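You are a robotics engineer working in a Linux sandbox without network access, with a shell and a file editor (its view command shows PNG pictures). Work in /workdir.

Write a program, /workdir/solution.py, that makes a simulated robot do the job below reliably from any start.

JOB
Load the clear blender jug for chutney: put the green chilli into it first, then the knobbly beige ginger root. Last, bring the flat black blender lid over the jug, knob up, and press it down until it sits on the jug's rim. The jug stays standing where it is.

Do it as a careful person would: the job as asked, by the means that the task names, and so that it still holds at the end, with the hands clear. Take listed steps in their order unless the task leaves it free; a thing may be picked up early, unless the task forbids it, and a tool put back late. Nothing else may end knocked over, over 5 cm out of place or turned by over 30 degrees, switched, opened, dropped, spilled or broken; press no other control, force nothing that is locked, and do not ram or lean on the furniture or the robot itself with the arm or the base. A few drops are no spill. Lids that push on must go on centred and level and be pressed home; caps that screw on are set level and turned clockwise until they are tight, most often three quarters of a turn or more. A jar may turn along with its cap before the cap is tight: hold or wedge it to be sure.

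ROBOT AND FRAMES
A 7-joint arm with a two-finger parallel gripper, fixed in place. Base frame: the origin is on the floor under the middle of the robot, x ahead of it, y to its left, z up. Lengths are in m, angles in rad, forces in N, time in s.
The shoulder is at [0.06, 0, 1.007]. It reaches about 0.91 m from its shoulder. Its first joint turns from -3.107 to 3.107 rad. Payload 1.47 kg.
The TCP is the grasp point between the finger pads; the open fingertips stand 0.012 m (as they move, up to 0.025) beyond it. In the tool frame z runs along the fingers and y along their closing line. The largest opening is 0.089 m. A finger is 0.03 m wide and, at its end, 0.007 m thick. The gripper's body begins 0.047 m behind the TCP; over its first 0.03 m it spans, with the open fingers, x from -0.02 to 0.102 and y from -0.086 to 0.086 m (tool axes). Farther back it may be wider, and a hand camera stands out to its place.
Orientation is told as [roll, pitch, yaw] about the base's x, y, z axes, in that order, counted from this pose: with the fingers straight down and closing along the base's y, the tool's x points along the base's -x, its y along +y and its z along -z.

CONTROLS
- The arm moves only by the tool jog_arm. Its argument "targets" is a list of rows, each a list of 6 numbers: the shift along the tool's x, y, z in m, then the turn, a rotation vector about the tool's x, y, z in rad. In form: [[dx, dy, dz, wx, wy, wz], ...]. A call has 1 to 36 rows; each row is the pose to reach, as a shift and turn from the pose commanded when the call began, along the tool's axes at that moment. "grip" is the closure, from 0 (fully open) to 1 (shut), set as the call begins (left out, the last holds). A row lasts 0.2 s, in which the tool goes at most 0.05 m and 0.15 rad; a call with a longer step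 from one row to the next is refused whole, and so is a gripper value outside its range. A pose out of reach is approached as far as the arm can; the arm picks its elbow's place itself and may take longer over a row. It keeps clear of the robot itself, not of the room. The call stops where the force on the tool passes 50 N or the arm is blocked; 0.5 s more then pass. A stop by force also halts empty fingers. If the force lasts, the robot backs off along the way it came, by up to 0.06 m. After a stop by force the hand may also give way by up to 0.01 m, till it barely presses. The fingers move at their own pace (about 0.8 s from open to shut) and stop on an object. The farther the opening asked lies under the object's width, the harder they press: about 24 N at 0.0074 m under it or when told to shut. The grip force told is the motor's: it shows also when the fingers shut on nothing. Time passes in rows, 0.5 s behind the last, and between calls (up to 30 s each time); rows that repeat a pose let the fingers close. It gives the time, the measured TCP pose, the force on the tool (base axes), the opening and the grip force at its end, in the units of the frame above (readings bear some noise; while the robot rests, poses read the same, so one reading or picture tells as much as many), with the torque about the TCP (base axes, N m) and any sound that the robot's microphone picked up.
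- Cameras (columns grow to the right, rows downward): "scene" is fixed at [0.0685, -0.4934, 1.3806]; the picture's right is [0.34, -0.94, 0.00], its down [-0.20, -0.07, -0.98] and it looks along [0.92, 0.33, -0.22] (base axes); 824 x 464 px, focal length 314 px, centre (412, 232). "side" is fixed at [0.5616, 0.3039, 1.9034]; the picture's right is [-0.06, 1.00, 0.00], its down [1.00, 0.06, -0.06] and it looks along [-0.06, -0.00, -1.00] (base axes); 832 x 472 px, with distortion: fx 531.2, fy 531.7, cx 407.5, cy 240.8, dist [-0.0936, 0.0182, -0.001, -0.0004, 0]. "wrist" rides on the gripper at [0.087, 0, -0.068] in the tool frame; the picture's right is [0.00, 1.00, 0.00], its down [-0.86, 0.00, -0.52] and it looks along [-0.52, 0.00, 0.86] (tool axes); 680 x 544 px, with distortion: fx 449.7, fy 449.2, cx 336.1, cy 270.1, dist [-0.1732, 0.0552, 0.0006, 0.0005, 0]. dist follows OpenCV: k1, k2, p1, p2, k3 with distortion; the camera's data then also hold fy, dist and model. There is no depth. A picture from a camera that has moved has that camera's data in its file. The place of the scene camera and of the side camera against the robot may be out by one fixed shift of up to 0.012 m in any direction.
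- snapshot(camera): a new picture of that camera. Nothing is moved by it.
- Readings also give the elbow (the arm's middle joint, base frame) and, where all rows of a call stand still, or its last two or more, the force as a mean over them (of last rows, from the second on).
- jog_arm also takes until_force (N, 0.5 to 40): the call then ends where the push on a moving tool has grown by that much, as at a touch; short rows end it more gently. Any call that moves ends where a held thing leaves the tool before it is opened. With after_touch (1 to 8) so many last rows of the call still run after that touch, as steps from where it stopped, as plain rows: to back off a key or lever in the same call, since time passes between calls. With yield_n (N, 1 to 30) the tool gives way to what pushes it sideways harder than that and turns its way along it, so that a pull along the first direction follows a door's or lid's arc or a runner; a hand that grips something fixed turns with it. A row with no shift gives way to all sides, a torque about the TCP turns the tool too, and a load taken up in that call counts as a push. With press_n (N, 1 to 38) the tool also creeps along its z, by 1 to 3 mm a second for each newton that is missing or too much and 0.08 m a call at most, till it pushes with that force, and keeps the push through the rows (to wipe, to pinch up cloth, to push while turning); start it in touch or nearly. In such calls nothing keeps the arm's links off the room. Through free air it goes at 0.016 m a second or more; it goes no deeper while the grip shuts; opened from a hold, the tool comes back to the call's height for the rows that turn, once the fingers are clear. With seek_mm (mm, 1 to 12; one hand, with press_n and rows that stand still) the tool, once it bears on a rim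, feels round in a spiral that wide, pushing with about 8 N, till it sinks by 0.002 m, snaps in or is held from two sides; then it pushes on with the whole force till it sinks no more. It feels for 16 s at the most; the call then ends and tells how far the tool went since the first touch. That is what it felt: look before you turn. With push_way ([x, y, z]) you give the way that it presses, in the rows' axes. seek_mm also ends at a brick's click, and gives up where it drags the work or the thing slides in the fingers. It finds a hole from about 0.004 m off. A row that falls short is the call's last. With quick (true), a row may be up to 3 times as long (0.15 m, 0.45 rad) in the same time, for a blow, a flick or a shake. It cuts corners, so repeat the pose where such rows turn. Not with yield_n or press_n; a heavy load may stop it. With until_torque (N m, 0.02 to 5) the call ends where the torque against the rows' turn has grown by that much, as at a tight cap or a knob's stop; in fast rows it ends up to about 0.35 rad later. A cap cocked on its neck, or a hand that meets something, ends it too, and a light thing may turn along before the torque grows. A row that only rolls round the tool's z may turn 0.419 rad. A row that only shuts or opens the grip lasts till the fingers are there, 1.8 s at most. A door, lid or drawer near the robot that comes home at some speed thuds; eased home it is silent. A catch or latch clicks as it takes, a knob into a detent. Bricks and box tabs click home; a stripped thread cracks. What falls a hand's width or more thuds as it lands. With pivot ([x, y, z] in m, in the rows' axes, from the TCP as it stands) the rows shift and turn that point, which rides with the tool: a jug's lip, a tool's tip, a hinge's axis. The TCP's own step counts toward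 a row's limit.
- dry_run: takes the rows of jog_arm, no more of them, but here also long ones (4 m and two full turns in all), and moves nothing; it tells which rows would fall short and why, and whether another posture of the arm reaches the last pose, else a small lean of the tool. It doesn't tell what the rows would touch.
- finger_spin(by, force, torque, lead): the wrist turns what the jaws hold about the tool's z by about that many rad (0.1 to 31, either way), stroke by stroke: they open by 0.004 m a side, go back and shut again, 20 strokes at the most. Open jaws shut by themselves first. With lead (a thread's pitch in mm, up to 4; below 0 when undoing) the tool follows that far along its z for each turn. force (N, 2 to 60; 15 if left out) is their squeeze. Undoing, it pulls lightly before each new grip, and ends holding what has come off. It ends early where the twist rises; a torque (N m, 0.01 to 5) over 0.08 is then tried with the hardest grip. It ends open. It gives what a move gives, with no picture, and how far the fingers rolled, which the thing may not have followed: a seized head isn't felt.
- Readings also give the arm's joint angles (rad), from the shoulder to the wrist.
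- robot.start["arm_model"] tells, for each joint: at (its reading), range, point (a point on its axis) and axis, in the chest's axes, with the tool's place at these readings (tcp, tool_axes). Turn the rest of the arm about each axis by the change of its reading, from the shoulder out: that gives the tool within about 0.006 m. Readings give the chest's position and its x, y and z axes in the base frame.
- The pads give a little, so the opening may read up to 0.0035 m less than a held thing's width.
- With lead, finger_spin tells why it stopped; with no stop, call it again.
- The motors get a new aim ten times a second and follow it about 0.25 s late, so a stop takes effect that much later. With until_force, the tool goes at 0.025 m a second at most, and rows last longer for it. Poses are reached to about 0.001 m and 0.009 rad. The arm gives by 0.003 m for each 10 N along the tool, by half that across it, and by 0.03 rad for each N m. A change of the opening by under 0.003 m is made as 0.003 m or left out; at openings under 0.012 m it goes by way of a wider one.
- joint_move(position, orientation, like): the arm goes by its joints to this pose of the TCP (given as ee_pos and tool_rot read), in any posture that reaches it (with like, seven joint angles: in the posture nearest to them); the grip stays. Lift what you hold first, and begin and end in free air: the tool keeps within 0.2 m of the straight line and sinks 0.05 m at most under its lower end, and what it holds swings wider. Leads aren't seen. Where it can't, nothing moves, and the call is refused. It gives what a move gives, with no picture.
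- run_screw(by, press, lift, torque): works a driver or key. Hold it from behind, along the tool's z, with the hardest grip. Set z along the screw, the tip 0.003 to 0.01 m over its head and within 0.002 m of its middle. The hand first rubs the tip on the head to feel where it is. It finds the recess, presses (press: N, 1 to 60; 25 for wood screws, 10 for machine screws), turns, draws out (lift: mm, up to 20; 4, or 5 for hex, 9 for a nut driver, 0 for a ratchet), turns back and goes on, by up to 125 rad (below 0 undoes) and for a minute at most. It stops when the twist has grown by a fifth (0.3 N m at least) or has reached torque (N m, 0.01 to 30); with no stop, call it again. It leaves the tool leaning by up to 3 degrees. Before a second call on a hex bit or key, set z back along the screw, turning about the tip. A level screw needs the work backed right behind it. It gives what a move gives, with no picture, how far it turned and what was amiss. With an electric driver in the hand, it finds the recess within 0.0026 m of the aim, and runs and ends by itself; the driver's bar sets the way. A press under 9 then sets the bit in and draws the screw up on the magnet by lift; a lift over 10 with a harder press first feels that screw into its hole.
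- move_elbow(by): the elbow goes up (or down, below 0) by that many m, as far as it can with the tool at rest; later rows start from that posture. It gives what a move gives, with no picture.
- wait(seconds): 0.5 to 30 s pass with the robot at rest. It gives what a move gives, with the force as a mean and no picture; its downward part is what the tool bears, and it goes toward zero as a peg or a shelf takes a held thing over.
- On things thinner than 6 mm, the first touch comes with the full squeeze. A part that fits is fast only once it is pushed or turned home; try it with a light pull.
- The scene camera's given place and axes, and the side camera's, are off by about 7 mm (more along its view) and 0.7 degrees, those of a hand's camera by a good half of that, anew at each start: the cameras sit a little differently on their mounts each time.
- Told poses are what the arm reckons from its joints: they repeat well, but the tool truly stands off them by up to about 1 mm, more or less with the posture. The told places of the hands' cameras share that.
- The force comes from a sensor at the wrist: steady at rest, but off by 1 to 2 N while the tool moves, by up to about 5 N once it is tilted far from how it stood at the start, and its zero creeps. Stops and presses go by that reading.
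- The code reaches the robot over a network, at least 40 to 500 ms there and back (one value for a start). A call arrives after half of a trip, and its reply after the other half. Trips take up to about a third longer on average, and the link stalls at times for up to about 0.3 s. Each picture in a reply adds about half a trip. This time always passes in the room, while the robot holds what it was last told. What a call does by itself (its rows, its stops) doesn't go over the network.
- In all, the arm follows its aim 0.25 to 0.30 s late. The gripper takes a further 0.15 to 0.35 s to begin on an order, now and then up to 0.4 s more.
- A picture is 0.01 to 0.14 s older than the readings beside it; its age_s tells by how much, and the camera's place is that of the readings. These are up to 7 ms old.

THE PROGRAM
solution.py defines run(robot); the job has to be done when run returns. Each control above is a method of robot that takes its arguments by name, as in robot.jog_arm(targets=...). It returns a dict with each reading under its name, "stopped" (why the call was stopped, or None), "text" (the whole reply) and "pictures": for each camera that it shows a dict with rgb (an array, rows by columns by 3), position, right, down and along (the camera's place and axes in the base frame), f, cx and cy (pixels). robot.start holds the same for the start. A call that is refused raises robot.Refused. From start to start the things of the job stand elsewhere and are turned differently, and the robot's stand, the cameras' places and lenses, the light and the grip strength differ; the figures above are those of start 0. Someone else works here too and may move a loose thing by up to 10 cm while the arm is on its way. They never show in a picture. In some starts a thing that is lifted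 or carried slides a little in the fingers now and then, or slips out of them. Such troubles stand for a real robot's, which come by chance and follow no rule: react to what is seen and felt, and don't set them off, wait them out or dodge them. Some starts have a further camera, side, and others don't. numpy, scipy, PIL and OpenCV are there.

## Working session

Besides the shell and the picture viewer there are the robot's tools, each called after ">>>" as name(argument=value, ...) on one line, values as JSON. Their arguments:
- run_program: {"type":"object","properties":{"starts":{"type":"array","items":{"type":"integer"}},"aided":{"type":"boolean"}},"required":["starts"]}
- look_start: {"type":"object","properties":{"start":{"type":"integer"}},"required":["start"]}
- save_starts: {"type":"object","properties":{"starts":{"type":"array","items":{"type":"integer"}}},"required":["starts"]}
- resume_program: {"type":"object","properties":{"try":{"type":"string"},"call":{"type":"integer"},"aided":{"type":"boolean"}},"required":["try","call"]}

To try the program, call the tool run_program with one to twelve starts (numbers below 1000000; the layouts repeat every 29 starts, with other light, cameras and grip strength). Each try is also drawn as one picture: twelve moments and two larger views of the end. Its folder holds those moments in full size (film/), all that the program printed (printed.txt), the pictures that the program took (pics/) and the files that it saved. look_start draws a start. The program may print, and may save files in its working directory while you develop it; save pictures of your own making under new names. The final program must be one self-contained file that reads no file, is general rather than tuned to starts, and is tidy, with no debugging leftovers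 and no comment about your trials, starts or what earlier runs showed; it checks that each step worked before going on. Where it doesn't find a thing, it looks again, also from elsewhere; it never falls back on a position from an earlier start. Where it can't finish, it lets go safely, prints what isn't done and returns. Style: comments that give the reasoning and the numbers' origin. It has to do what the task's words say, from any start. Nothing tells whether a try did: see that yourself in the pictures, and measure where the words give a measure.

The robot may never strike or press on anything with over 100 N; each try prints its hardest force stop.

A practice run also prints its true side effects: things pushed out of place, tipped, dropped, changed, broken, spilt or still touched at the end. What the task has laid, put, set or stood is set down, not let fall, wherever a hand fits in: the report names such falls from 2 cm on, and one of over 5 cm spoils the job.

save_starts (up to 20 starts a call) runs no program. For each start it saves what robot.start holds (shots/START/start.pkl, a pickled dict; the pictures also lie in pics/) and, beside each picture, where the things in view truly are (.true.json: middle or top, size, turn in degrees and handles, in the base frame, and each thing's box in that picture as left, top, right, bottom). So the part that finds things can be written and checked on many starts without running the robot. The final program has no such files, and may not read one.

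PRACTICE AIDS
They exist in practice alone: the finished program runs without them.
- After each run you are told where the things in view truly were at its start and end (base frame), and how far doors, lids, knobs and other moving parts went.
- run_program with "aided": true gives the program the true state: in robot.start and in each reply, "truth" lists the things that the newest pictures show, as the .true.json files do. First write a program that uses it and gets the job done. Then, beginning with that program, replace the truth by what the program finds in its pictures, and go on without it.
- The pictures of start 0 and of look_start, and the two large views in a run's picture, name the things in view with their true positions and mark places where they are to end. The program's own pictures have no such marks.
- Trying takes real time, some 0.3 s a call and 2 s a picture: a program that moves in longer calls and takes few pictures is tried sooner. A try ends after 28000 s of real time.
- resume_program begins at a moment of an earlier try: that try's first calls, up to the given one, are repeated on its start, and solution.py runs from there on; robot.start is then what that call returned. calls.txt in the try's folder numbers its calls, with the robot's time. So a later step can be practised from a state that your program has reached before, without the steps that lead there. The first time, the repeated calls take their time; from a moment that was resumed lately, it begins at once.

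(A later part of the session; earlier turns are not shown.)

View /workdir/runs/075_start173/film.png

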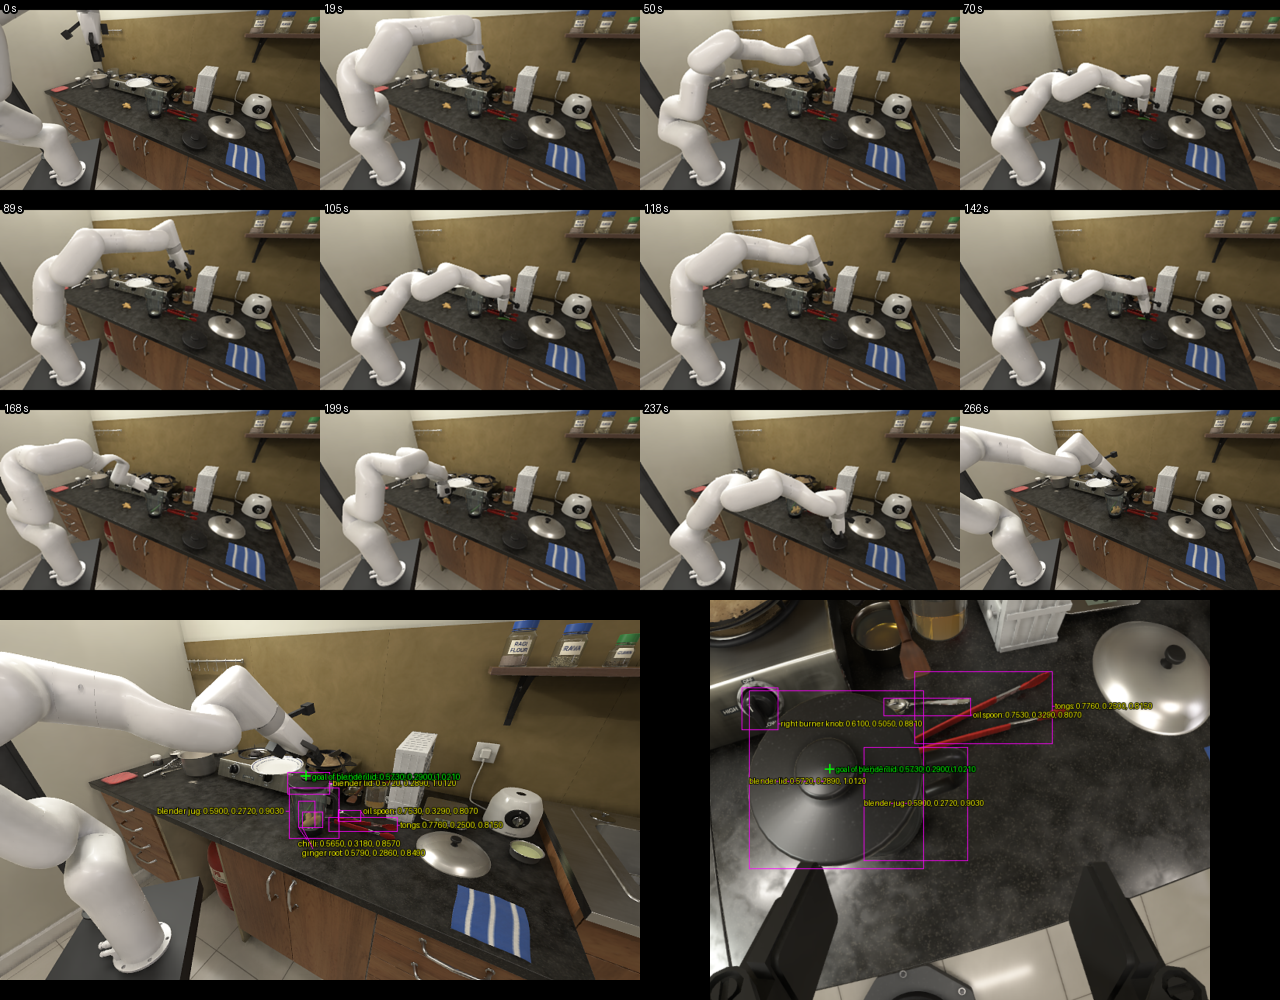

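>>> run_program(starts=[177,178,179,180,181,182,183,184,185,186], aided=false)

```text
start 177: the program ran to its end; ended at 152 s after 88 calls; force stops 0; side effects: none; picture: runs/076_start177/film.png
truly, at the start (base frame, m): chilli middle [0.619, 0.282, 0.81], turned 143.0 degrees; blender jug middle [0.448, 0.398, 0.903], turned 133.0 degrees; ginger root middle [0.314, 0.58, 0.814], turned 141.0 degrees; blender lid middle [0.633, 0.117, 0.819], turned -48.0 degrees
truly, at the end (base frame, m): chilli middle [0.471, 0.363, 0.851], turned 169.0 degrees; blender jug middle [0.448, 0.398, 0.903], turned 133.0 degrees; ginger root middle [0.459, 0.391, 0.849], turned -153.0 degrees; blender lid middle [0.464, 0.38, 1.012], turned -17.0 degrees; right burner knob middle [0.575, 0.54, 0.881], turned to 0.0 degrees (shut 0.0, open 170.0); tongs middle [0.735, 0.276, 0.815], turned -42.0 degrees; oil spoon middle [0.718, 0.364, 0.807], turned 127.0 degrees
truly, parts that move: right burner knob turns from 0 (shut) to 170 (open) degrees: 0 at the start, 0 to 0 on the way, 0 at the end; middle burner knob turns from 0 (shut) to 170 (open) degrees: 0 at the start, 0 to 0 on the way, 0 at the end; left burner knob turns from 0 (shut) to 170 (open) degrees: 0 at the start, 0 to 0 on the way, 0 at the end; top right drawers drawer slides from 0 (shut) to 475 (open) mm: 0 at the start, 0 to 0 on the way, 0 at the end; right pot cupboard door turns from 0 (shut) to 108 (open) degrees: 0 at the start, 0 to 0 on the way, 0 at the end
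the chilli is in the jug
the ginger is in the jug
the lid sits on the jug's rim
done: the chilli and the ginger are in the jug and its lid is on

start 178: the program ran to its end; ended at 260 s after 147 calls; force stops 0; side effects: none; picture: runs/076_start178/film.png
truly, at the start (base frame, m): chilli middle [0.416, 0.2, 0.81], turned 146.0 degrees; blender jug middle [0.555, 0.308, 0.903], turned -45.0 degrees; ginger root middle [0.29, 0.393, 0.814], turned 119.0 degrees; blender lid middle [0.679, 0.021, 0.819], turned 111.0 degrees
truly, at the end (base frame, m): chilli middle [0.546, 0.31, 0.851], turned 173.0 degrees; blender jug middle [0.555, 0.308, 0.903], turned -45.0 degrees; ginger root middle [0.524, 0.336, 0.852], turned -131.0 degrees; blender lid middle [0.537, 0.326, 1.012], turned 151.0 degrees; tongs middle [0.735, 0.276, 0.815], turned -42.0 degrees; oil spoon middle [0.718, 0.364, 0.807], turned 127.0 degrees; right burner knob middle [0.574, 0.54, 0.881], turned to 0.0 degrees (shut 0.0, open 170.0)
truly, parts that move: right burner knob turns from 0 (shut) to 170 (open) degrees: 0 at the start, 0 to 0 on the way, 0 at the end; middle burner knob turns from 0 (shut) to 170 (open) degrees: 0 at the start, 0 to 0 on the way, 0 at the end; right pot cupboard door turns from 0 (shut) to 108 (open) degrees: 0 at the start, 0 to 0 on the way, 0 at the end; left pot cupboard door turns from 0 (shut) to 108 (open) degrees: 0 at the start, 0 to 0 on the way, 0 at the end; top right drawers drawer slides from 0 (shut) to 475 (open) mm: 0 at the start, 0 to 0 on the way, 0 at the end; second right drawers drawer slides from 0 (shut) to 475 (open) mm: 0 at the start, 0 to 0 on the way, 0 at the end; spice rack drawer slides from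 0 (shut) to 70 (open) mm: 0 at the start, 0 to 0 on the way, 0 at the end
the chilli is in the jug
a move was stopped: stopped in row 18: the held thing left the tool; the commanded pose is now the measured one
the ginger isn't where it was
a move was stopped: stopped in row 10: the held thing left the tool; the commanded pose is now the measured one
the ginger is in the jug
a move was stopped: stopped in row 7: the held thing left the tool; the commanded pose is now the measured one
the lid sits on the jug's rim
done: the chilli and the ginger are in the jug and its lid is on

start 179: the program ran to its end; ended at 180 s after 99 calls; force stops 0; side effects: none; picture: runs/076_start179/film.png
truly, at the start (base frame, m): chilli middle [0.409, 0.226, 0.81], turned -8.0 degrees; blender jug middle [0.402, 0.462, 0.903], turned 134.0 degrees; ginger root middle [0.271, 0.354, 0.814], turned -85.0 degrees; blender lid middle [0.648, 0.023, 0.819], turned 92.0 degrees
truly, at the end (base frame, m): chilli middle [0.426, 0.453, 0.853], turned 37.0 degrees; blender jug middle [0.402, 0.462, 0.903], turned 134.0 degrees; ginger root middle [0.406, 0.458, 0.852], turned -123.0 degrees; blender lid middle [0.42, 0.445, 1.012], turned -179.0 degrees; right burner knob middle [0.539, 0.575, 0.881], turned to 0.0 degrees (shut 0.0, open 170.0); tongs middle [0.7, 0.311, 0.815], turned -42.0 degrees; oil spoon middle [0.682, 0.4, 0.807], turned 127.0 degrees
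truly, parts that move: right burner knob turns from 0 (shut) to 170 (open) degrees: 0 at the start, 0 to 0 on the way, 0 at the end; middle burner knob turns from 0 (shut) to 170 (open) degrees: 0 at the start, 0 to 0 on the way, 0 at the end; right pot cupboard door turns from 0 (shut) to 108 (open) degrees: 0 at the start, 0 to 0 on the way, 0 at the end; left pot cupboard door turns from 0 (shut) to 108 (open) degrees: 0 at the start, 0 to 0 on the way, 0 at the end; top right drawers drawer slides from 0 (shut) to 475 (open) mm: 0 at the start, 0 to 0 on the way, 0 at the end; second right drawers drawer slides from 0 (shut) to 475 (open) mm: 0 at the start, 0 to 0 on the way, 0 at the end; kitchen scale tare button slides from 0 (shut) to 2 (open) mm: -0 at the start, -0 to -0 on the way, -0 at the end
the chilli is in the jug
the ginger is in the jug
the lid isn't where it was
the lid sits on the jug's rim
done: the chilli and the ginger are in the jug and its lid is on

start 180: the program ran to its end; ended at 174 s after 87 calls; force stops 0; side effects: none; picture: runs/076_start180/film.png
truly, at the start (base frame, m): chilli middle [0.423, 0.19, 0.81], turned 143.0 degrees; blender jug middle [0.577, 0.266, 0.903], turned -48.0 degrees; ginger root middle [0.455, 0.424, 0.814], turned -83.0 degrees; blender lid middle [0.652, 0.03, 0.819], turned 158.0 degrees
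truly, at the end (base frame, m): chilli middle [0.569, 0.293, 0.851], turned -170.0 degrees; blender jug middle [0.577, 0.266, 0.903], turned -48.0 degrees; ginger root middle [0.553, 0.287, 0.859], turned -165.0 degrees; blender lid middle [0.56, 0.285, 1.012], turned -175.0 degrees; tongs middle [0.735, 0.276, 0.815], turned -42.0 degrees
truly, parts that move: right burner knob turns from 0 (shut) to 170 (open) degrees: 0 at the start, 0 to 0 on the way, 0 at the end; middle burner knob turns from 0 (shut) to 170 (open) degrees: 0 at the start, 0 to 0 on the way, 0 at the end; right pot cupboard door turns from 0 (shut) to 108 (open) degrees: 0 at the start, 0 to 0 on the way, 0 at the end; left pot cupboard door turns from 0 (shut) to 108 (open) degrees: 0 at the start, 0 to 0 on the way, 0 at the end; top right drawers drawer slides from 0 (shut) to 475 (open) mm: 0 at the start, 0 to 0 on the way, 0 at the end; second right drawers drawer slides from 0 (shut) to 475 (open) mm: 0 at the start, 0 to 0 on the way, 0 at the end
the chilli is in the jug
the ginger is in the jug
the lid sits on the jug's rim
done: the chilli and the ginger are in the jug and its lid is on

start 181: the program ran to its end; ended at 211 s after 120 calls; force stops 0; side effects: none; picture: runs/076_start181/film.png
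truly, at the start (base frame, m): chilli middle [0.462, 0.26, 0.81], turned 139.0 degrees; blender jug middle [0.59, 0.343, 0.903], turned -45.0 degrees; ginger root middle [0.35, 0.649, 0.814], turned -160.0 degrees; blender lid middle [0.667, 0.083, 0.819], turned 165.0 degrees
truly, at the end (base frame, m): chilli middle [0.584, 0.35, 0.852], turned -174.0 degrees; blender jug middle [0.59, 0.343, 0.903], turned -45.0 degrees; ginger root middle [0.562, 0.368, 0.851], turned 41.0 degrees; blender lid middle [0.573, 0.36, 1.012], turned -160.0 degrees; tongs middle [0.771, 0.311, 0.815], turned -42.0 degrees; oil spoon middle [0.753, 0.4, 0.807], turned 127.0 degrees; right burner knob middle [0.61, 0.575, 0.881], turned to 0.0 degrees (shut 0.0, open 170.0)
truly, parts that move: right burner knob turns from 0 (shut) to 170 (open) degrees: 0 at the start, 0 to 0 on the way, 0 at the end; middle burner knob turns from 0 (shut) to 170 (open) degrees: 0 at the start, 0 to 0 on the way, 0 at the end; left pot cupboard door turns from 0 (shut) to 108 (open) degrees: 0 at the start, 0 to 0 on the way, 0 at the end; right pot cupboard door turns from 0 (shut) to 108 (open) degrees: 0 at the start, 0 to 0 on the way, 0 at the end; left burner knob turns from 0 (shut) to 170 (open) degrees: 0 at the start, 0 to 0 on the way, 0 at the end; top right drawers drawer slides from 0 (shut) to 475 (open) mm: 0 at the start, 0 to 0 on the way, 0 at the end; second right drawers drawer slides from 0 (shut) to 475 (open) mm: 0 at the start, 0 to 0 on the way, 0 at the end
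a move was stopped: stopped in row 25: the held thing left the tool; the commanded pose is now the measured one
the chilli is in the jug
the ginger is in the jug
the lid sits on the jug's rim
done: the chilli and the ginger are in the jug and its lid is on

start 182: the program ran to its end; ended at 156 s after 89 calls; force stops 0; side effects: none; picture: runs/076_start182/film.png
truly, at the start (base frame, m): chilli middle [0.395, 0.397, 0.81], turned -61.0 degrees; blender jug middle [0.59, 0.343, 0.903], turned -45.0 degrees; ginger root middle [0.276, 0.489, 0.814], turned -70.0 degrees; blender lid middle [0.718, 0.037, 0.819], turned 124.0 degrees
truly, at the end (base frame, m): chilli middle [0.578, 0.376, 0.851], turned -160.0 degrees; blender jug middle [0.59, 0.343, 0.903], turned -45.0 degrees; ginger root middle [0.565, 0.361, 0.856], turned -154.0 degrees; blender lid middle [0.572, 0.36, 1.012], turned 156.0 degrees; tongs middle [0.771, 0.311, 0.815], turned -42.0 degrees; oil spoon middle [0.753, 0.4, 0.807], turned 127.0 degrees; right burner knob middle [0.61, 0.575, 0.881], turned to 0.0 degrees (shut 0.0, open 170.0)
truly, parts that move: right burner knob turns from 0 (shut) to 170 (open) degrees: 0 at the start, 0 to 0 on the way, 0 at the end; middle burner knob turns from 0 (shut) to 170 (open) degrees: 0 at the start, 0 to 0 on the way, 0 at the end; left pot cupboard door turns from 0 (shut) to 108 (open) degrees: 0 at the start, 0 to 0 on the way, 0 at the end; left burner knob turns from 0 (shut) to 170 (open) degrees: 0 at the start, 0 to 0 on the way, 0 at the end; top right drawers drawer slides from 0 (shut) to 475 (open) mm: 0 at the start, 0 to 0 on the way, 0 at the end; second right drawers drawer slides from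 0 (shut) to 475 (open) mm: 0 at the start, 0 to 0 on the way, 0 at the end; right pot cupboard door turns from 0 (shut) to 108 (open) degrees: 0 at the start, 0 to 0 on the way, 0 at the end; kitchen scale tare button slides from 0 (shut) to 2 (open) mm: -0 at the start, -0 to -0 on the way, -0 at the end
the chilli is in the jug
the ginger is in the jug
the lid sits on the jug's rim
done: the chilli and the ginger are in the jug and its lid is on

start 183: the program ran to its end; ended at 179 s after 92 calls; force stops 0; side effects: none; picture: runs/076_start183/film.png
truly, at the start (base frame, m): chilli middle [0.537, 0.166, 0.81], turned 124.0 degrees; blender jug middle [0.59, 0.343, 0.903], turned -45.0 degrees; ginger root middle [0.314, 0.453, 0.814], turned 160.0 degrees; blender lid middle [0.701, 0.051, 0.819], turned -179.0 degrees
truly, at the end (base frame, m): chilli middle [0.58, 0.342, 0.853], turned 173.0 degrees; blender jug middle [0.59, 0.343, 0.903], turned -45.0 degrees; ginger root middle [0.573, 0.37, 0.849], turned 160.0 degrees; blender lid middle [0.572, 0.36, 1.012], turned -148.0 degrees; tongs middle [0.771, 0.311, 0.815], turned -42.0 degrees; oil spoon middle [0.753, 0.4, 0.807], turned 127.0 degrees; right burner knob middle [0.61, 0.575, 0.881], turned to 0.0 degrees (shut 0.0, open 170.0)
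truly, parts that move: right burner knob turns from 0 (shut) to 170 (open) degrees: 0 at the start, 0 to 0 on the way, 0 at the end; middle burner knob turns from 0 (shut) to 170 (open) degrees: 0 at the start, 0 to 0 on the way, 0 at the end; right pot cupboard door turns from 0 (shut) to 108 (open) degrees: 0 at the start, 0 to 0 on the way, 0 at the end; left pot cupboard door turns from 0 (shut) to 108 (open) degrees: 0 at the start, 0 to 0 on the way, 0 at the end; left burner knob turns from 0 (shut) to 170 (open) degrees: 0 at the start, 0 to 0 on the way, 0 at the end; top right drawers drawer slides from 0 (shut) to 475 (open) mm: 0 at the start, 0 to 0 on the way, 0 at the end; second right drawers drawer slides from 0 (shut) to 475 (open) mm: 0 at the start, 0 to 0 on the way, 0 at the end
the chilli is in the jug
the ginger is in the jug
the lid sits on the jug's rim
done: the chilli and the ginger are in the jug and its lid is on

start 184: the program ran to its end; ended at 163 s after 89 calls; force stops 0; side effects: none; picture: runs/076_start184/film.png
truly, at the start (base frame, m): chilli middle [0.459, 0.146, 0.809], turned -14.0 degrees; blender jug middle [0.555, 0.308, 0.903], turned -45.0 degrees; ginger root middle [0.344, 0.354, 0.814], turned 2.0 degrees; blender lid middle [0.666, 0.068, 0.819], turned -163.0 degrees
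truly, at the end (base frame, m): chilli middle [0.547, 0.329, 0.852], turned 5.0 degrees; blender jug middle [0.555, 0.308, 0.903], turned -45.0 degrees; ginger root middle [0.52, 0.334, 0.852], turned 54.0 degrees; blender lid middle [0.538, 0.327, 1.012], turned -134.0 degrees; tongs middle [0.735, 0.276, 0.815], turned -42.0 degrees; oil spoon middle [0.718, 0.364, 0.807], turned 127.0 degrees; right burner knob middle [0.574, 0.54, 0.881], turned to 0.0 degrees (shut 0.0, open 170.0)
truly, parts that move: right burner knob turns from 0 (shut) to 170 (open) degrees: 0 at the start, 0 to 0 on the way, 0 at the end; middle burner knob turns from 0 (shut) to 170 (open) degrees: 0 at the start, 0 to 0 on the way, 0 at the end; right pot cupboard door turns from 0 (shut) to 108 (open) degrees: 0 at the start, 0 to 0 on the way, 0 at the end; left pot cupboard door turns from 0 (shut) to 108 (open) degrees: 0 at the start, 0 to 0 on the way, 0 at the end; top right drawers drawer slides from 0 (shut) to 475 (open) mm: 0 at the start, 0 to 0 on the way, 0 at the end; second right drawers drawer slides from 0 (shut) to 475 (open) mm: 0 at the start, 0 to 0 on the way, 0 at the end
the chilli is in the jug
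the ginger is in the jug
the lid sits on the jug's rim
done: the chilli and the ginger are in the jug and its lid is on

start 185: the program ran to its end; ended at 177 s after 87 calls; force stops 0; side effects: none; picture: runs/076_start185/film.png
truly, at the start (base frame, m): chilli middle [0.484, 0.186, 0.81], turned 113.0 degrees; blender jug middle [0.508, 0.331, 0.903], turned 134.0 degrees; ginger root middle [0.278, 0.477, 0.814], turned 143.0 degrees; blender lid middle [0.672, 0.157, 0.819], turned 51.0 degrees
truly, at the end (base frame, m): chilli middle [0.537, 0.325, 0.851], turned 176.0 degrees; blender jug middle [0.509, 0.331, 0.903], turned 134.0 degrees; ginger root middle [0.525, 0.304, 0.855], turned 19.0 degrees; blender lid middle [0.525, 0.313, 1.012], turned 71.0 degrees
truly, parts that move: right burner knob turns from 0 (shut) to 170 (open) degrees: 0 at the start, 0 to 0 on the way, 0 at the end; middle burner knob turns from 0 (shut) to 170 (open) degrees: 0 at the start, 0 to 0 on the way, 0 at the end; right pot cupboard door turns from 0 (shut) to 108 (open) degrees: 0 at the start, 0 to 0 on the way, 0 at the end; left pot cupboard door turns from 0 (shut) to 108 (open) degrees: 0 at the start, 0 to 0 on the way, 0 at the end; left burner knob turns from 0 (shut) to 170 (open) degrees: 0 at the start, 0 to 0 on the way, 0 at the end; top right drawers drawer slides from 0 (shut) to 475 (open) mm: 0 at the start, 0 to 0 on the way, 0 at the end
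the chilli is in the jug
the ginger is in the jug
the lid sits on the jug's rim
done: the chilli and the ginger are in the jug and its lid is on

start 186: the program ran to its end; ended at 209 s after 122 calls; force stops 0; side effects: none; picture: runs/076_start186/film.png
truly, at the start (base frame, m): chilli middle [0.319, 0.393, 0.81], turned 127.0 degrees; blender jug middle [0.555, 0.379, 0.903], turned -45.0 degrees; ginger root middle [0.259, 0.675, 0.814], turned -93.0 degrees; blender lid middle [0.644, 0.106, 0.819], turned 171.0 degrees
truly, at the end (base frame, m): chilli middle [0.547, 0.4, 0.852], turned 5.0 degrees; blender jug middle [0.555, 0.379, 0.903], turned -45.0 degrees; ginger root middle [0.522, 0.387, 0.851], turned -48.0 degrees; blender lid middle [0.536, 0.396, 1.012], turned -75.0 degrees; tongs middle [0.735, 0.347, 0.815], turned -42.0 degrees; oil spoon middle [0.718, 0.435, 0.807], turned 127.0 degrees; right burner knob middle [0.574, 0.611, 0.881], turned to 0.0 degrees (shut 0.0, open 170.0); paprika jar middle [0.944, 0.386, 1.045], turned -135.0 degrees
truly, parts that move: right burner knob turns from 0 (shut) to 170 (open) degrees: 0 at the start, 0 to 0 on the way, 0 at the end; left pot cupboard door turns from 0 (shut) to 108 (open) degrees: 0 at the start, 0 to 0 on the way, 0 at the end; left burner knob turns from 0 (shut) to 170 (open) degrees: 0 at the start, 0 to 0 on the way, 0 at the end; top right drawers drawer slides from 0 (shut) to 475 (open) mm: 0 at the start, 0 to 0 on the way, 0 at the end; right pot cupboard door turns from 0 (shut) to 108 (open) degrees: 0 at the start, 0 to 0 on the way, 0 at the end; second right drawers drawer slides from 0 (shut) to 475 (open) mm: 0 at the start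, 0 to 0 on the way, 0 at the end; kitchen scale tare button slides from 0 (shut) to 2 (open) mm: -0 at the start, -0 to -0 on the way, -0 at the end
the chilli is in the jug
the ginger is in the jug
the fingers didn't close on the lid's knob
a move was stopped: stopped in row 17: the held thing left the tool; the commanded pose is now the measured one
the lid sits on the jug's rim
done: the chilli and the ginger are in the jug and its lid is on
```

```bash
cd /workdir && python - <<'E'
from PIL import Image, ImageDraw
import glob
fs=sorted(glob.glob('runs/076_start*/film.png'))
W,H=400,320
sheet=Image.new('RGB',(W*4,H*3))
for i,f in enumerate(fs):
    im=Image.open(f).convert('RGB').crop((710,600,1210,1000)).resize((W,H))
    ImageDraw.Draw(im).text((4,4),f.split('/')[1],fill=(255,255,255))
    sheet.paste(im,((i%4)*W,(i//4)*H))
sheet.save('dev/ends_076.png')
E
for d in runs/07[456]_start*; do echo "$(basename $d) slips=$(grep -c 'held thing left' $d/printed.txt) other=$(grep -v -E 'held thing left|is in the jug|sits on|^done' $d/printed.txt | tr '\n' ';')"; done; ls runs/076_start177
```

```text
074_start158 slips=2 other=the ginger isn't where it was;
074_start159 slips=0 other=
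074_start160 slips=1 other=the chilli has to be taken anew, by a better hold;
074_start161 slips=1 other=
074_start162 slips=0 other=
074_start163 slips=0 other=
074_start164 slips=2 other=
074_start165 slips=0 other=
074_start166 slips=0 other=the lid isn't where it was;
074_start167 slips=0 other=the lid isn't where it was;
075_start168 slips=0 other=
075_start169 slips=3 other=the ginger isn't where it was;
075_start170 slips=0 other=
075_start171 slips=3 other=
075_start172 slips=3 other=the jug may have been moved;
075_start173 slips=0 other=the fingers didn't come down on both sides of the chilli;the fingers didn't come down on both sides of the chilli;
075_start174 slips=1 other=
075_start175 slips=0 other=the ginger isn't where it was;
075_start176 slips=1 other=
076_start177 slips=0 other=
076_start178 slips=3 other=the ginger isn't where it was;
076_start179 slips=0 other=the lid isn't where it was;
076_start180 slips=0 other=
076_start181 slips=1 other=
076_start182 slips=0 other=
076_start183 slips=0 other=
076_start184 slips=0 other=
076_start185 slips=0 other=
076_start186 slips=1 other=the fingers didn't close on the lid's knob;
calls.txt
film
film.png
pics
printed.txt
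solution.py
```

View /workdir/dev/ends_076.png

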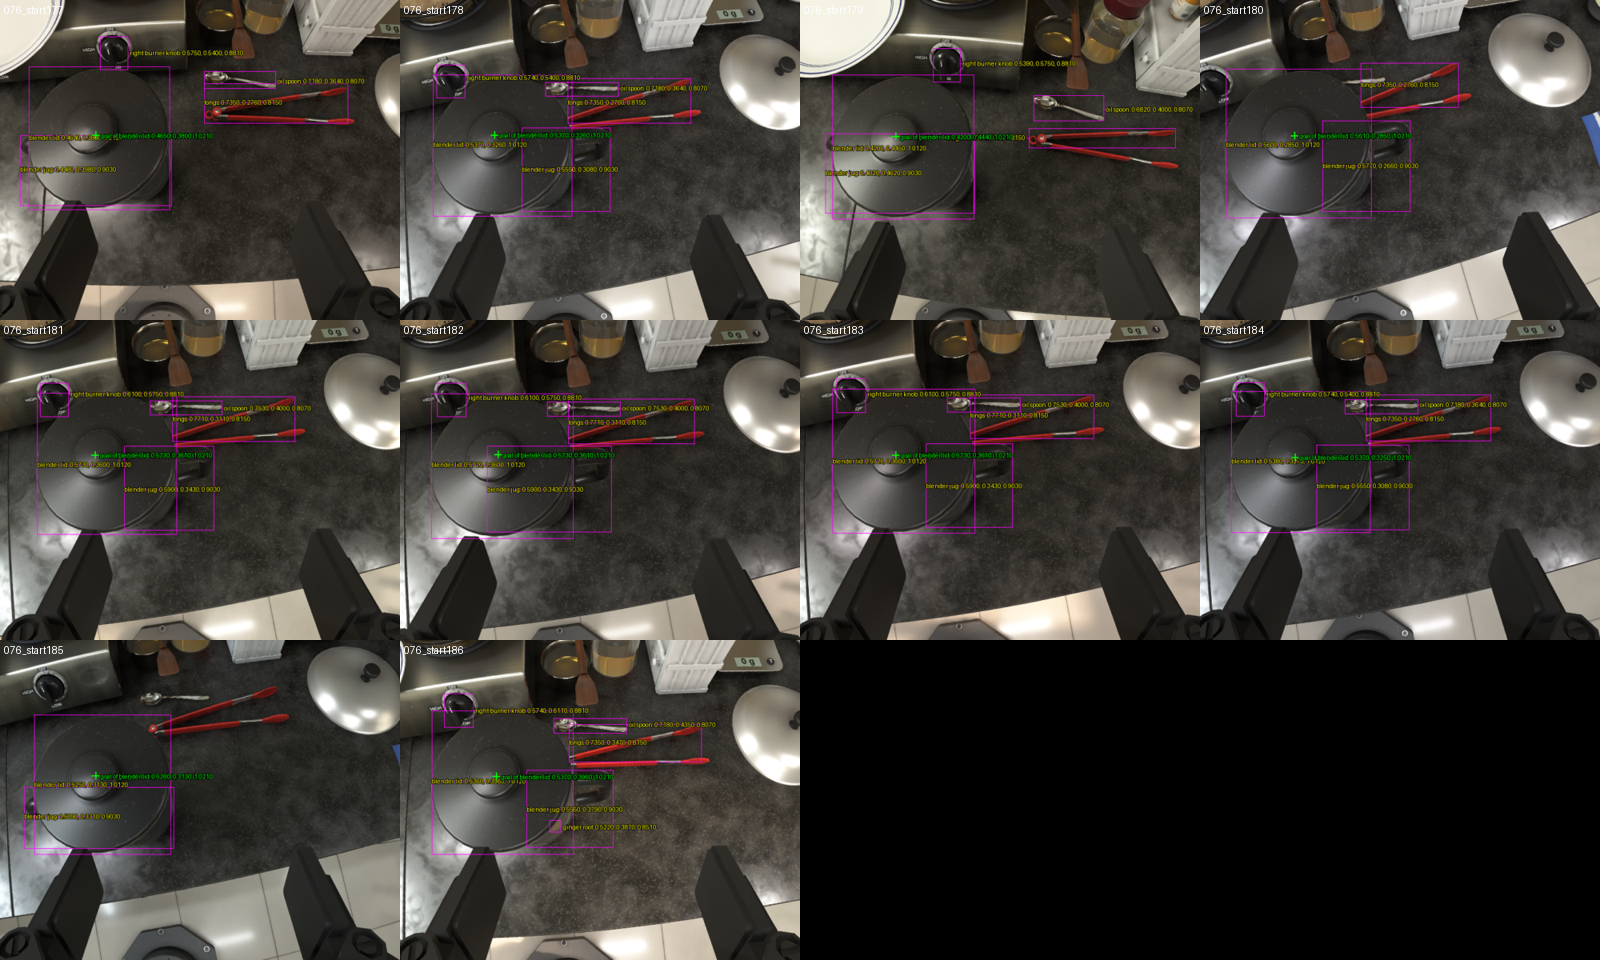

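```bash
cd /workdir && sed -n 1,470p solution.py
```

```text
"""Load the blender jug: the chilli goes in, then the ginger, then the lid is pressed on.

Everything is found with the wrist camera, the only one that can be brought close.  A survey
calibrates that camera and maps the worktop; every thing is looked at again right before the
hand acts on it, and every step is checked by finger gap, touch and picture.

A pose is [x, y, z, roll, lean, heading]: heading is the compass direction of the hand's camera
side, lean swings the fingers toward that side, roll swings them along their closing line.
"""
import copy
import itertools
from collections import namedtuple

import cv2
import numpy as np
from scipy import ndimage
from scipy.optimize import least_squares
from scipy.spatial import ConvexHull, cKDTree
from scipy.spatial.transform import Rotation

# ---- The things' shapes (m), measured in rectified wrist pictures -------------------------------
# Circles that show as edges: (radius, height over the thing's foot, weight in the match).
JUG_RINGS = ((0.0295, 0.028, 1.0),      # steel hub
             (0.047, 0.022, 0.7),       # black foot
             (0.059, 0.062, 0.5),       # where the bowl turns into the wall
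             (0.0695, 0.205, 1.0),      # rim, outside
             (0.0665, 0.205, 0.5))      # rim, inside
LID_RINGS = ((0.072, 0.0215, 1.0),      # edge
             (0.024, 0.035, 0.7))       # knob
LID_PLUG_RING = ((0.060, 0.039, 1.0),)  # shows when the lid lies upside down
JUG_MATCH = 0.27            # a part of the jug matches its rings by 0.3 or more, other things by less
JUG_HEIGHT = 0.205
JUG_WALL = ((0.022, 0.032, 0.062, 0.205), (0.047, 0.051, 0.059, 0.0695))    # heights, radii
# The handle's middle line as (distance from the jug's axis, height), and its tube's radius.
HANDLE = np.array([(0.072, 0.177), (0.098, 0.173), (0.109, 0.158), (0.109, 0.100),
                   (0.100, 0.088), (0.072, 0.072)])
HANDLE_TUBE = 0.0085
LID_RADIUS, LID_HEIGHT = 0.073, 0.039
LID_SHOULDER = 0.0245       # the lid's top beside the knob, over its foot
LID_PLUG = 0.012            # how deep the plug under the lid sinks into the jug
LID_FLANGE = 0.013          # the thickness of its edge between the pads
KNOB = 0.050                # the knob's width between the pads
# Per food: its thickness, its area (m^2) and length from above, how steeply it is held over the jug
# and whether it is tender.  The chilli is as long as the jug is wide, so it would jam if it went in
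# level, and it is hollow, so the jaws' full 20 to 30 N may crush it.
FOODS = {"chilli": dict(thick=0.015, area=15.5e-4, length=0.112, slope=0.75, tender=True),
         "ginger": dict(thick=0.026, area=38.5e-4, length=0.097, slope=0.35, tender=False)}
GLOSS = 0.007               # how wide a lamp's white reflection is on the chilli
UTENSIL = 0.03              # how high the utensils on the worktop lie
STOVE = 0.17                # how high the stove stands with what is on it

# ---- The hand (tool frame), from the robot's description and pictures of it ---------------------
FULL_GAP = 0.089
CAMERA = np.array([0.087, 0.0, -0.068])
CAMERA_TILT = 0.544         # at this lean the camera looks straight down: atan(0.52 / 0.86)
FINGERS_DOWN = np.diag([-1.0, 1.0, -1.0])
UP = np.array([0.0, 0.0, 1.0])
EYE = 0.40                  # m; with the camera so high, the fingertips stay 0.07 m over the jug
MARGINS = (0.025, 0.01)     # m kept from the jug, and from other tall things, which are mapped too large
ROW = (0.04, 0.125)         # m and rad per row, a fifth under the robot's limits
BEND = 0.5                  # rad; the wrist is best kept so far from straight, which is reckoned to 0.2
TOUCH = 3.5                 # N; a moving tool's force reading is off by up to 2 N
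SKIM = 0.0015               # m between fingertips and worktop, whose height is known to 1 mm
ATTEMPTS = 24               # per thing; enough even if every other carry slips
PRESS = 15.0                # N; firm, yet its sideways part stays too small to shove the jug
DETOUR = 3.0                # the cost of not taking a food at once; sound grasps cost less

# A way to take a food: the hand's pose and opening, the food's width there, how far a utensil is in
# the fingers' way, and whether the grip is a makeshift that only serves to draw it into the open.
Grasp = namedtuple("Grasp", "pose gap width in_way makeshift")
# A way to push a food: the hand's pose behind it, its opening, and its shift from there.
Push = namedtuple("Push", "pose gap shift")


class Setback(Exception):
    """A step went wrong in a way that looking again and retrying may mend."""


class GiveUp(Exception):
    """The job can't be finished."""


# ==== Geometry ===================================================================================

def wrap(angle):
    return (angle + np.pi) % (2 * np.pi) - np.pi


def compass(angle):
    return np.array([np.cos(angle), np.sin(angle), 0.0])


def at_height(places, z):
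    """Points (x, y) of a plan, put on the level z."""
    return np.concatenate([places, np.full(places.shape[:-1] + (1,), z)], -1)


def direction(start, end):
    return np.arctan2(end[1] - start[1], end[0] - start[0])


def axes_of(pose):
    """The tool's axes as columns; takes one pose or an array of them."""
    angles = np.asarray(pose)[..., 3:] + [0, 0, np.pi]
    return Rotation.from_euler("xyz", angles).as_matrix() @ FINGERS_DOWN


def tipped(pose, pivot, normal):
    """The pose turned about the pivot by the least turn that takes the vertical to the normal."""
    axis = np.cross(UP, normal)
    turn = Rotation.from_rotvec(axis * tilt_of(normal) / (np.linalg.norm(axis) + 1e-12)).as_matrix()
    roll, lean, yaw = Rotation.from_matrix(turn @ axes_of(pose) @ FINGERS_DOWN).as_euler("xyz")
    return np.r_[pivot + turn @ (pose[:3] - pivot), roll, lean, pose[5] + wrap(yaw - np.pi - pose[5])]


def moved(pose, shift):
    return np.concatenate([pose[..., :3] + shift, pose[..., 3:]], -1)


def backed(pose, by=0.05):
    """The pose drawn back along the fingers."""
    return moved(pose, -by * axes_of(pose)[..., 2])


def steps(way, shift, turn):
    """Poses along straight legs through the given ones, at most so far apart."""
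    out = []
    for a, b in zip(way, way[1:]):
        n = max(np.linalg.norm((b - a)[:3]) / shift, np.abs((b - a)[3:]).sum() / turn, 1)
        out += list(np.linspace(a, b, int(np.ceil(n)) + 1)[1:])
    return np.array(out)


def tip_reach(gap):
    """How far the fingertips stand beyond the TCP: they ride on links of 0.055 m, which gives
    the described 0.012 m when open and 0.025 m at the most."""
    return np.sqrt(0.055 ** 2 - (gap / 2 - 0.009) ** 2) - 0.030


def sideways(tip, way, slope, side, gap):
    """The pose whose fingers, one over the other, point this compass way and so steeply down, with
    the lower pad's tip at this point.  The side, 1 or -1, is that of the camera."""
    pose = np.r_[tip, side * (np.pi / 2 - slope), 0, way + side * np.pi / 2]
    _, closing, along = axes_of(pose).T
    return moved(pose, closing * np.sign(closing[2]) * gap / 2 - along * tip_reach(gap))


def hand_spheres(gap):
    """Spheres (x, y, z, radius) that fill the hand at this opening."""
    tip, half = tip_reach(gap), gap / 2
    rods = [((0.037, 0, -0.125, 0.006), (0.093, 0, -0.083, 0.006)),        # camera's stalk
            ((0.093, 0, -0.083, 0.021), (0.093, 0, -0.083, 0.021)),        # camera
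            ((-0.040, 0, -0.090, 0.022), (-0.040, 0, -0.106, 0.022)),      # box opposite to it
            ((0, 0, -0.150, 0.046), (0, 0, -0.280, 0.046))]                # wrist
    for side in (-1, 1):
        for x in (-0.0115, 0, 0.0115):                                     # finger
            rods += [((x, side * (half + 0.0035), tip - 0.0035, 0.0035),
                      (x, side * (half + 0.0035), tip - 0.015, 0.0035)),
                     ((x * 0.8, side * (half + 0.006), tip - 0.020, 0.006),
                      (x * 0.7, side * (half + 0.009), tip - 0.046, 0.009))]
        elbow = (0, side * (0.046 + 0.38 * gap), -0.024 - 0.51 * gap, 0.008)
        rods += [((0, side * (half + 0.012), tip - 0.046, 0.008), elbow),  # knuckles
                 (elbow, (0, side * 0.040, -0.085, 0.008))]
        for x, y in itertools.product((-1, 1), (0.013, 0.039)):            # body
            rods.append(((x * 0.012, side * y, -0.059, 0.013), (x * 0.023, side * y * 0.8, -0.140, 0.016)))
    out = []
    for a, b in np.array(rods, float):
        out += list(np.linspace(a, b, int(np.linalg.norm((b - a)[:3]) / a[3]) + 2))
    return np.array(out)


def handle_line(foot, angle, count=40):
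    """Points along the middle of the jug's handle, for one direction of it or several."""
    run_ = np.r_[0, np.cumsum(np.linalg.norm(np.diff(HANDLE, axis=0), axis=1))]
    at = np.linspace(0, run_[-1], count)
    out, height = np.interp(at, run_, HANDLE[:, 0]), np.interp(at, run_, HANDLE[:, 1])
    angle = np.asarray(angle)[..., None]
    return foot + np.stack(np.broadcast_arrays(out * np.cos(angle), out * np.sin(angle), height), -1)


def circles(feet, normals, radius, height, count=120):
    """One circle of points about each foot, square to its normal: (feet, count, 3)."""
    u = np.cross(normals, [0.6, 0.8, 0.0])
    u /= np.linalg.norm(u, axis=-1, keepdims=True)
    v = np.cross(normals, u)
    t = np.linspace(0, 2 * np.pi, count, endpoint=False)[:, None]
    return (feet + height * normals)[:, None] + radius * (np.cos(t) * u[:, None] + np.sin(t) * v[:, None])


def beside_and_over(beside, over):
    """The distance from an upright cylinder, given how far a point is beside it and over it."""
    return np.where((beside > 0) & (over > 0), np.hypot(beside, over), np.maximum(beside, over))


def tilt_of(normal):
    return float(np.arccos(np.clip(normal[2], -1, 1)))


# ==== Pictures ===================================================================================

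class View:
    """A wrist picture with its camera, and a mask of the pixels that the hand leaves free."""

    def __init__(self, picture, pose, gap, mount):
        self.rgb = np.ascontiguousarray(picture["rgb"])
        self.height, self.width = self.rgb.shape[:2]
        self.told_at = np.array(picture["position"], float)
        told = np.column_stack([picture["right"], picture["down"], picture["along"]])
        self.told_axes = Rotation.from_matrix(told).as_matrix()
        self.K = np.array([[picture["f"], 0, picture["cx"]],
                           [0, picture.get("fy", picture["f"]), picture["cy"]], [0, 0, 1]], float)
        self.dist = np.array(picture.get("dist", np.zeros(5)), float)
        self.pose, self.gap = pose, gap
        # In log brightness, an edge on the black things counts as much as one on the floor.
        self.log = np.log(cv2.GaussianBlur(self.rgb.astype(np.float32).mean(2), (0, 0), 0.7) + 8)
        self.remount(mount)

    def remount(self, mount):
        """Correct the told place by the mount's error: a turn and a shift in the camera's axes."""
        self.axes = self.told_axes @ Rotation.from_rotvec(mount[:3]).as_matrix()
        self.at = self.told_at + self.told_axes @ mount[3:6]
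        self.free = np.ones((self.height, self.width), bool)
        tip, tool = tip_reach(self.gap), axes_of(self.pose)
        for side in (-1, 1):
            # A finger and its knuckle as two boxes, 0.003 m larger than they are.
            for thick, end, back in ((0.015, tip + 0.003, -0.03), (0.043, tip - 0.038, -0.045)):
                box = itertools.product((-0.018, 0.018), side * (self.gap / 2 + np.array([-0.003, thick])),
                                        (end, back))
                self.hide(self.pose[:3] + np.array(list(box)) @ tool.T)

    def hide(self, points):
        """Mask out what the hull of these points covers."""
        mask = self.free.astype(np.uint8)
        cv2.fillConvexPoly(mask, cv2.convexHull(self.project(points).astype(np.int32)), 0)
        self.free, self.fields = mask > 0, {}

    def without(self, mask):
        """A copy of the view in which these pixels, and the edges round them, don't count."""
        view = copy.copy(self)
        view.free, view.fields = self.free & ~ndimage.binary_dilation(mask, iterations=3), {}
        return view

    def project(self, points):
        local = (points - self.at) @ self.axes
        depth = np.maximum(local[..., 2], 1e-3)
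        x, y = local[..., 0] / depth, local[..., 1] / depth
        k1, k2, p1, p2, k3 = self.dist
        r2 = np.minimum(x * x + y * y, 1.5)     # the lens model only holds within the picture
        k = 1 + r2 * (k1 + r2 * (k2 + r2 * k3))
        u = self.K[0, 0] * (x * k + 2 * p1 * x * y + p2 * (r2 + 2 * x * x)) + self.K[0, 2]
        v = self.K[1, 1] * (y * k + 2 * p2 * x * y + p1 * (r2 + 2 * y * y)) + self.K[1, 2]
        return np.clip(np.stack([u, v], -1), -5000, 5000).astype(np.float32)

    def rays(self, pixels):
        """The pixels' directions in the camera's axes."""
        flat = cv2.undistortPointsIter(np.array(pixels, float).reshape(-1, 1, 2), self.K, self.dist, None, None,
                                       (cv2.TERM_CRITERIA_COUNT, 20, 0)).reshape(-1, 2)
        return np.c_[flat, np.ones(len(flat))]

    def on_level(self, pixels, z):
        way = self.rays(pixels) @ self.axes.T
        return self.at + way * ((z - self.at[2]) / np.minimum(way[:, 2], -1e-6))[:, None]

    def read(self, mask, pixels):
        """A mask's values at these pixels; False outside the picture."""
        u, v = np.rint(pixels[..., 0]).astype(int), np.rint(pixels[..., 1]).astype(int)
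        inside = (u >= 2) & (v >= 2) & (u < self.width - 2) & (v < self.height - 2)
        return inside & mask[np.clip(v, 0, self.height - 1), np.clip(u, 0, self.width - 1)]

    def sees(self, pixels):
        return self.read(self.free, pixels)

    def plan(self, image, grid, z):
        """The image as a plan of the level z, and where that plan is valid."""
        pixels = self.project(at_height(grid, z))
        return cv2.remap(image, pixels, None, cv2.INTER_LINEAR, borderMode=cv2.BORDER_REPLICATE), self.sees(pixels)

    def agreement(self, pixels, tangents, blur=0):
        """How well the picture's edges run along the tangents: 1 along, -1 across, 0 on average
        in noise.  Strength hardly counts, so the jug's faint rim weighs as much as its hub."""
        if blur not in self.fields:
            image = cv2.GaussianBlur(self.log, (0, 0), blur) if blur else self.log
            self.fields[blur] = np.dstack(edge_field(image, 0.012 / (1 + blur), self.free))
        field = cv2.remap(self.fields[blur], pixels, None, cv2.INTER_LINEAR)
        x, y = tangents[..., 0], tangents[..., 1]
        return (field[..., 0] * (y * y - x * x) - 2 * field[..., 1] * x * y) / (x * x + y * y + 1e-12)


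def edge_field(image, grain, valid):
    """Cosine and sine of twice the gradient's direction, fading out under the grain's level."""
    gx, gy = cv2.Sobel(image, cv2.CV_32F, 1, 0) / 8, cv2.Sobel(image, cv2.CV_32F, 0, 1) / 8
    scale = (valid / (gx * gx + gy * gy + grain ** 2)).astype(np.float32)
    return (gx * gx - gy * gy) * scale, 2 * gx * gy * scale


def bridged(mask, width):
    """The mask with all gaps filled that are narrower than so many pixels."""
    disc = cv2.getStructuringElement(cv2.MORPH_ELLIPSE, (int(width) | 1,) * 2)
    return cv2.morphologyEx(mask.astype(np.uint8), cv2.MORPH_CLOSE, disc)


def plan_grid(centre, half, cell):
    line = np.arange(-half, half, cell)
    return np.dstack(np.meshgrid(centre[0] + line, centre[1] + line))


def calibrate(views):
    """The camera mount's error and the worktop's height, from features shared by the views.

    The told mount is off by about 4 mm and 0.4 degrees, and the lid has only 4 mm of play.  The
    right mount makes the rays to a feature meet, and most features lie on one level: the worktop.
    """
    sift = cv2.SIFT_create(3000, contrastThreshold=0.015)
    features = []
    for view in views:
        grey = (16 * np.sqrt(view.rgb.mean(2))).astype(np.uint8)       # lifts the dark speckle
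        points, marks = sift.detectAndCompute(grey, view.free.astype(np.uint8))
        features.append((view.rays([p.pt for p in points]), marks) if len(points) > 10 else None)
    pairs = []
    for (i, a), (j, b) in itertools.combinations([f for f in enumerate(features) if f[1]], 2):
        for best, second in cv2.BFMatcher().knnMatch(a[1], b[1], k=2):
            if best.distance < 0.8 * second.distance:
                pairs.append((i, j, a[0][best.queryIdx], b[0][best.trainIdx]))
    if len(pairs) < 200:
        raise Setback("the pictures share too few features")
    first, second, ray_a, ray_b = map(np.array, zip(*pairs))
    told_at, told_axes = np.array([v.told_at for v in views]), np.array([v.told_axes for v in views])

    def meet(x):
        """Per pair: height and range where the rays pass, by how much they miss each other, and
        how far apart they hit the level x[6]."""
        at, axes = told_at + told_axes @ x[3:6], told_axes @ Rotation.from_rotvec(x[:3]).as_matrix()
        a, b = np.einsum("nij,nj->ni", axes[first], ray_a), np.einsum("nij,nj->ni", axes[second], ray_b)
        base, across = at[second] - at[first], np.cross(a, b)
        size = np.linalg.norm(across, axis=1) + 1e-9
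        reach = (np.cross(base, b) * across).sum(1) / size ** 2
        hits = [at[k] + ray * ((x[6] - at[k, 2]) / ray[:, 2])[:, None] for k, ray in ((first, a), (second, b))]
        return at[first, 2] + reach * a[:, 2], reach, (base * across).sum(1) / size, (hits[0] - hits[1])[:, :2]

    x = np.zeros(7)
    heights, reach, miss, _ = meet(x)
    heights = heights[(abs(miss) < 0.015) & (reach > 0.15) & (reach < 0.9)]    # not floor, not hand
    if len(heights) < 100:
        raise Setback("no worktop shows in the pictures")
    x[6] = heights[np.argmax([(abs(heights - z) < 0.008).sum() for z in heights])]
    for tolerance in (0.015, 0.006, 0.003, 0.002):
        _, reach, miss, apart = meet(x)
        level = np.linalg.norm(apart, axis=1) < tolerance
        other = ~level & (abs(miss) < tolerance) & (reach > 0.15) & (reach < 1.6)

        def errors(y):
            # Each in units of its spread: half a pixel, one pixel, and the mount's described error.
            _, _, missed, split = meet(y)
            return np.r_[split[level].ravel() / 0.0007, missed[other] / (0.002 * reach[other]),
                         y[:3] / 0.005, y[3:6] / 0.003]

        x = least_squares(errors, x, loss="soft_l1", x_scale=0.005).x
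    if level.sum() < 60:
        raise Setback("the camera's calibration doesn't settle")
    return x[:6], x[6]


def map_worktop(views, top, centre, home, low_things):
    """The worktop's front edge, as lines for inset(), and the points round the centre, from 0.05 m
    to the stove's height, where something may stand.

    Space is free where a camera looked through it onto the worktop's speckle as a second view
    shows it too, into the outline of a low thing, or onto the floor between the worktop and home.
    """
    half, cell = 0.66, 0.0015
    grid, speckle, valids = plan_grid(centre, half, cell), [], []
    for view in views:
        plan, valid = view.plan(view.log, grid, top)
        fine = cv2.GaussianBlur(plan, (0, 0), 0.7) - cv2.GaussianBlur(plan, (0, 0), 3)
        speckle.append(fine / np.sqrt(cv2.GaussianBlur(fine * fine, (0, 0), 4) + 0.004 ** 2) * valid)
        valids.append(valid[2::4, 2::4])
    grid, cell = grid[2::4, 2::4], 4 * cell
    bare = np.zeros((len(views),) + grid.shape[:2], bool)
    for (i, a), (j, b) in itertools.combinations(enumerate(speckle), 2):
        if np.linalg.norm(views[i].at - views[j].at) < 0.06:
            continue                            # from one place, everything looks alike
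        # Bare worktop correlates by about 0.8, anything else by under 0.4.
        alike = cv2.GaussianBlur(cv2.resize(a * b, grid.shape[1::-1], interpolation=cv2.INTER_AREA), (0, 0), 1.7)
        bare[[i, j]] |= ndimage.binary_opening(alike > 0.5, iterations=2)
    # Chance likenesses, and edges of other things on that level, make patches of up to 0.01 m^2;
    # the worktop in view has about 0.4 m^2.
    patches, _ = ndimage.label(bare.any(0))
    worktop = (patches > 0) & (np.bincount(patches.ravel())[patches] * cell ** 2 > 0.03)
    if not worktop.any():
        raise Setback("no bare worktop shows in the pictures")
    sides = ConvexHull(grid[worktop]).equations
    edge = sides[sides @ np.r_[home[:2], 1] > 0]
    floor = inset(edge, grid) < 0.02
    known = floor | np.any([inset(ConvexHull(thing[:, :2]).equations, grid) > 0 for thing in low_things], 0)
    # Thin utensils, with what they hide, leave strips of up to 0.06 m in the masks.
    clear = [bridged(b | known, 0.063 / cell) * v for b, v in zip(bare, valids)]
    near, points = grid[~floor], []
    for height in np.arange(0.05, STOVE + 0.001, 0.01):
        free = np.zeros(len(near), bool)
        for view, mask in zip(views, clear):
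            behind = view.at[:2] + (near - view.at[:2]) / (1 - height / (view.at[2] - top))
            free |= ndimage.map_coordinates(mask, ((behind - grid[0, 0]) / cell).T[::-1], order=0) > 0
        points.append(at_height(near[~free], top + height))
    return edge, np.vstack(points)


def inset(edge, points):
    """How far points lie behind the lines of a convex edge."""
    return -(points[..., :2] @ edge[:, :2].T + edge[:, 2]).max(-1)


def ring_match(views, rings, feet, normals=UP, blur=0):
    """For each foot: the summed edge agreement along the rings, and how many views' worth of them
    was visible."""
    feet = np.atleast_2d(feet)
    normals = np.broadcast_to(normals, feet.shape)
    total, seen, whole = np.zeros(len(feet)), np.zeros(len(feet)), sum(ring[2] for ring in rings)
    for (radius, height, weight), view in itertools.product(rings, views):
        pixels = view.project(circles(feet, normals, radius, height))
        tangents = np.roll(pixels, -1, 1) - np.roll(pixels, 1, 1)
        total += weight / whole * view.agreement(pixels, tangents, blur).mean(1)
        seen += weight / whole * view.sees(pixels).mean(1)
    return total, seen


def ring_refine(views, rings, foot, normal=UP):
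    """The best foot within 4 mm on the same level, its match (0.6 to 0.8 for the thing itself,
    under 0.35 for anything else) and the share of the rings seen."""
    feet = foot + np.mgrid[-10:11, -10:11, 0:1].reshape(3, -1).T * 0.0004
    total, seen = ring_match(views, rings, feet, normal)
    weight, best = np.maximum(total - 0.75 * total.max(), 0) + 1e-12, total.argmax()
    # The added 0.1 keeps a scrap of a ring from passing for the whole thing.
    return weight @ feet / weight.sum(), total[best] / (seen[best] + 0.1), seen[best]


def ring_search(views, rings, centre, half):
    """The foot of the upright thing with these rings on the centre's level, or None."""
    cell = 0.0015                               # about a pixel from the survey's height
    grid = plan_grid(centre, half + 0.075, cell)
    total, seen = np.zeros((2,) + grid.shape[:2], np.float32)
    for radius, height, weight in rings:
        size = int(radius / cell) + 2
        y, x = np.mgrid[-size:size + 1, -size:size + 1].astype(np.float32)
        square = x * x + y * y + 1e-6
        ring = np.exp(-0.5 * ((np.sqrt(square) - radius / cell) / 0.6) ** 2)
        ring *= weight / sum(r[2] for r in rings) / ring.sum()
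        sums = np.zeros((3,) + grid.shape[:2], np.float32)
        for view in views:
            plan, valid = view.plan(view.log, grid, centre[2] + height)
            sums += np.array([*edge_field(plan, 0.015, valid), valid], np.float32)
        parts = [cv2.filter2D(part, -1, ring * kernel, borderType=cv2.BORDER_CONSTANT)
                 for part, kernel in zip(sums, ((x * x - y * y) / square, 2 * x * y / square, 1))]
        total, seen = total + parts[0] + parts[1], seen + parts[2]
    score, found = total / (seen + 0.5), []
    for _ in range(3):
        row, column = np.unravel_index(score.argmax(), score.shape)
        foot, match, share = ring_refine(views, rings, np.r_[grid[row, column], centre[2]])
        if match > 0.42 and share > 0.35:
            found.append((match * share / (share + 0.5), foot))
        cv2.circle(score, (int(column), int(row)), 12, -1, -1)
    return max(found, key=lambda f: f[0])[1] if found else None


def handle_direction(views, foot):
    """The compass direction in which both flanks of the handle's tube show best."""
    angles = np.radians(np.arange(0, 360, 2.0))
    line = handle_line(foot, angles)
    along = np.gradient(line, axis=1)
    total, seen = 0, 0
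    for view, side in itertools.product(views, (-1, 1)):
```

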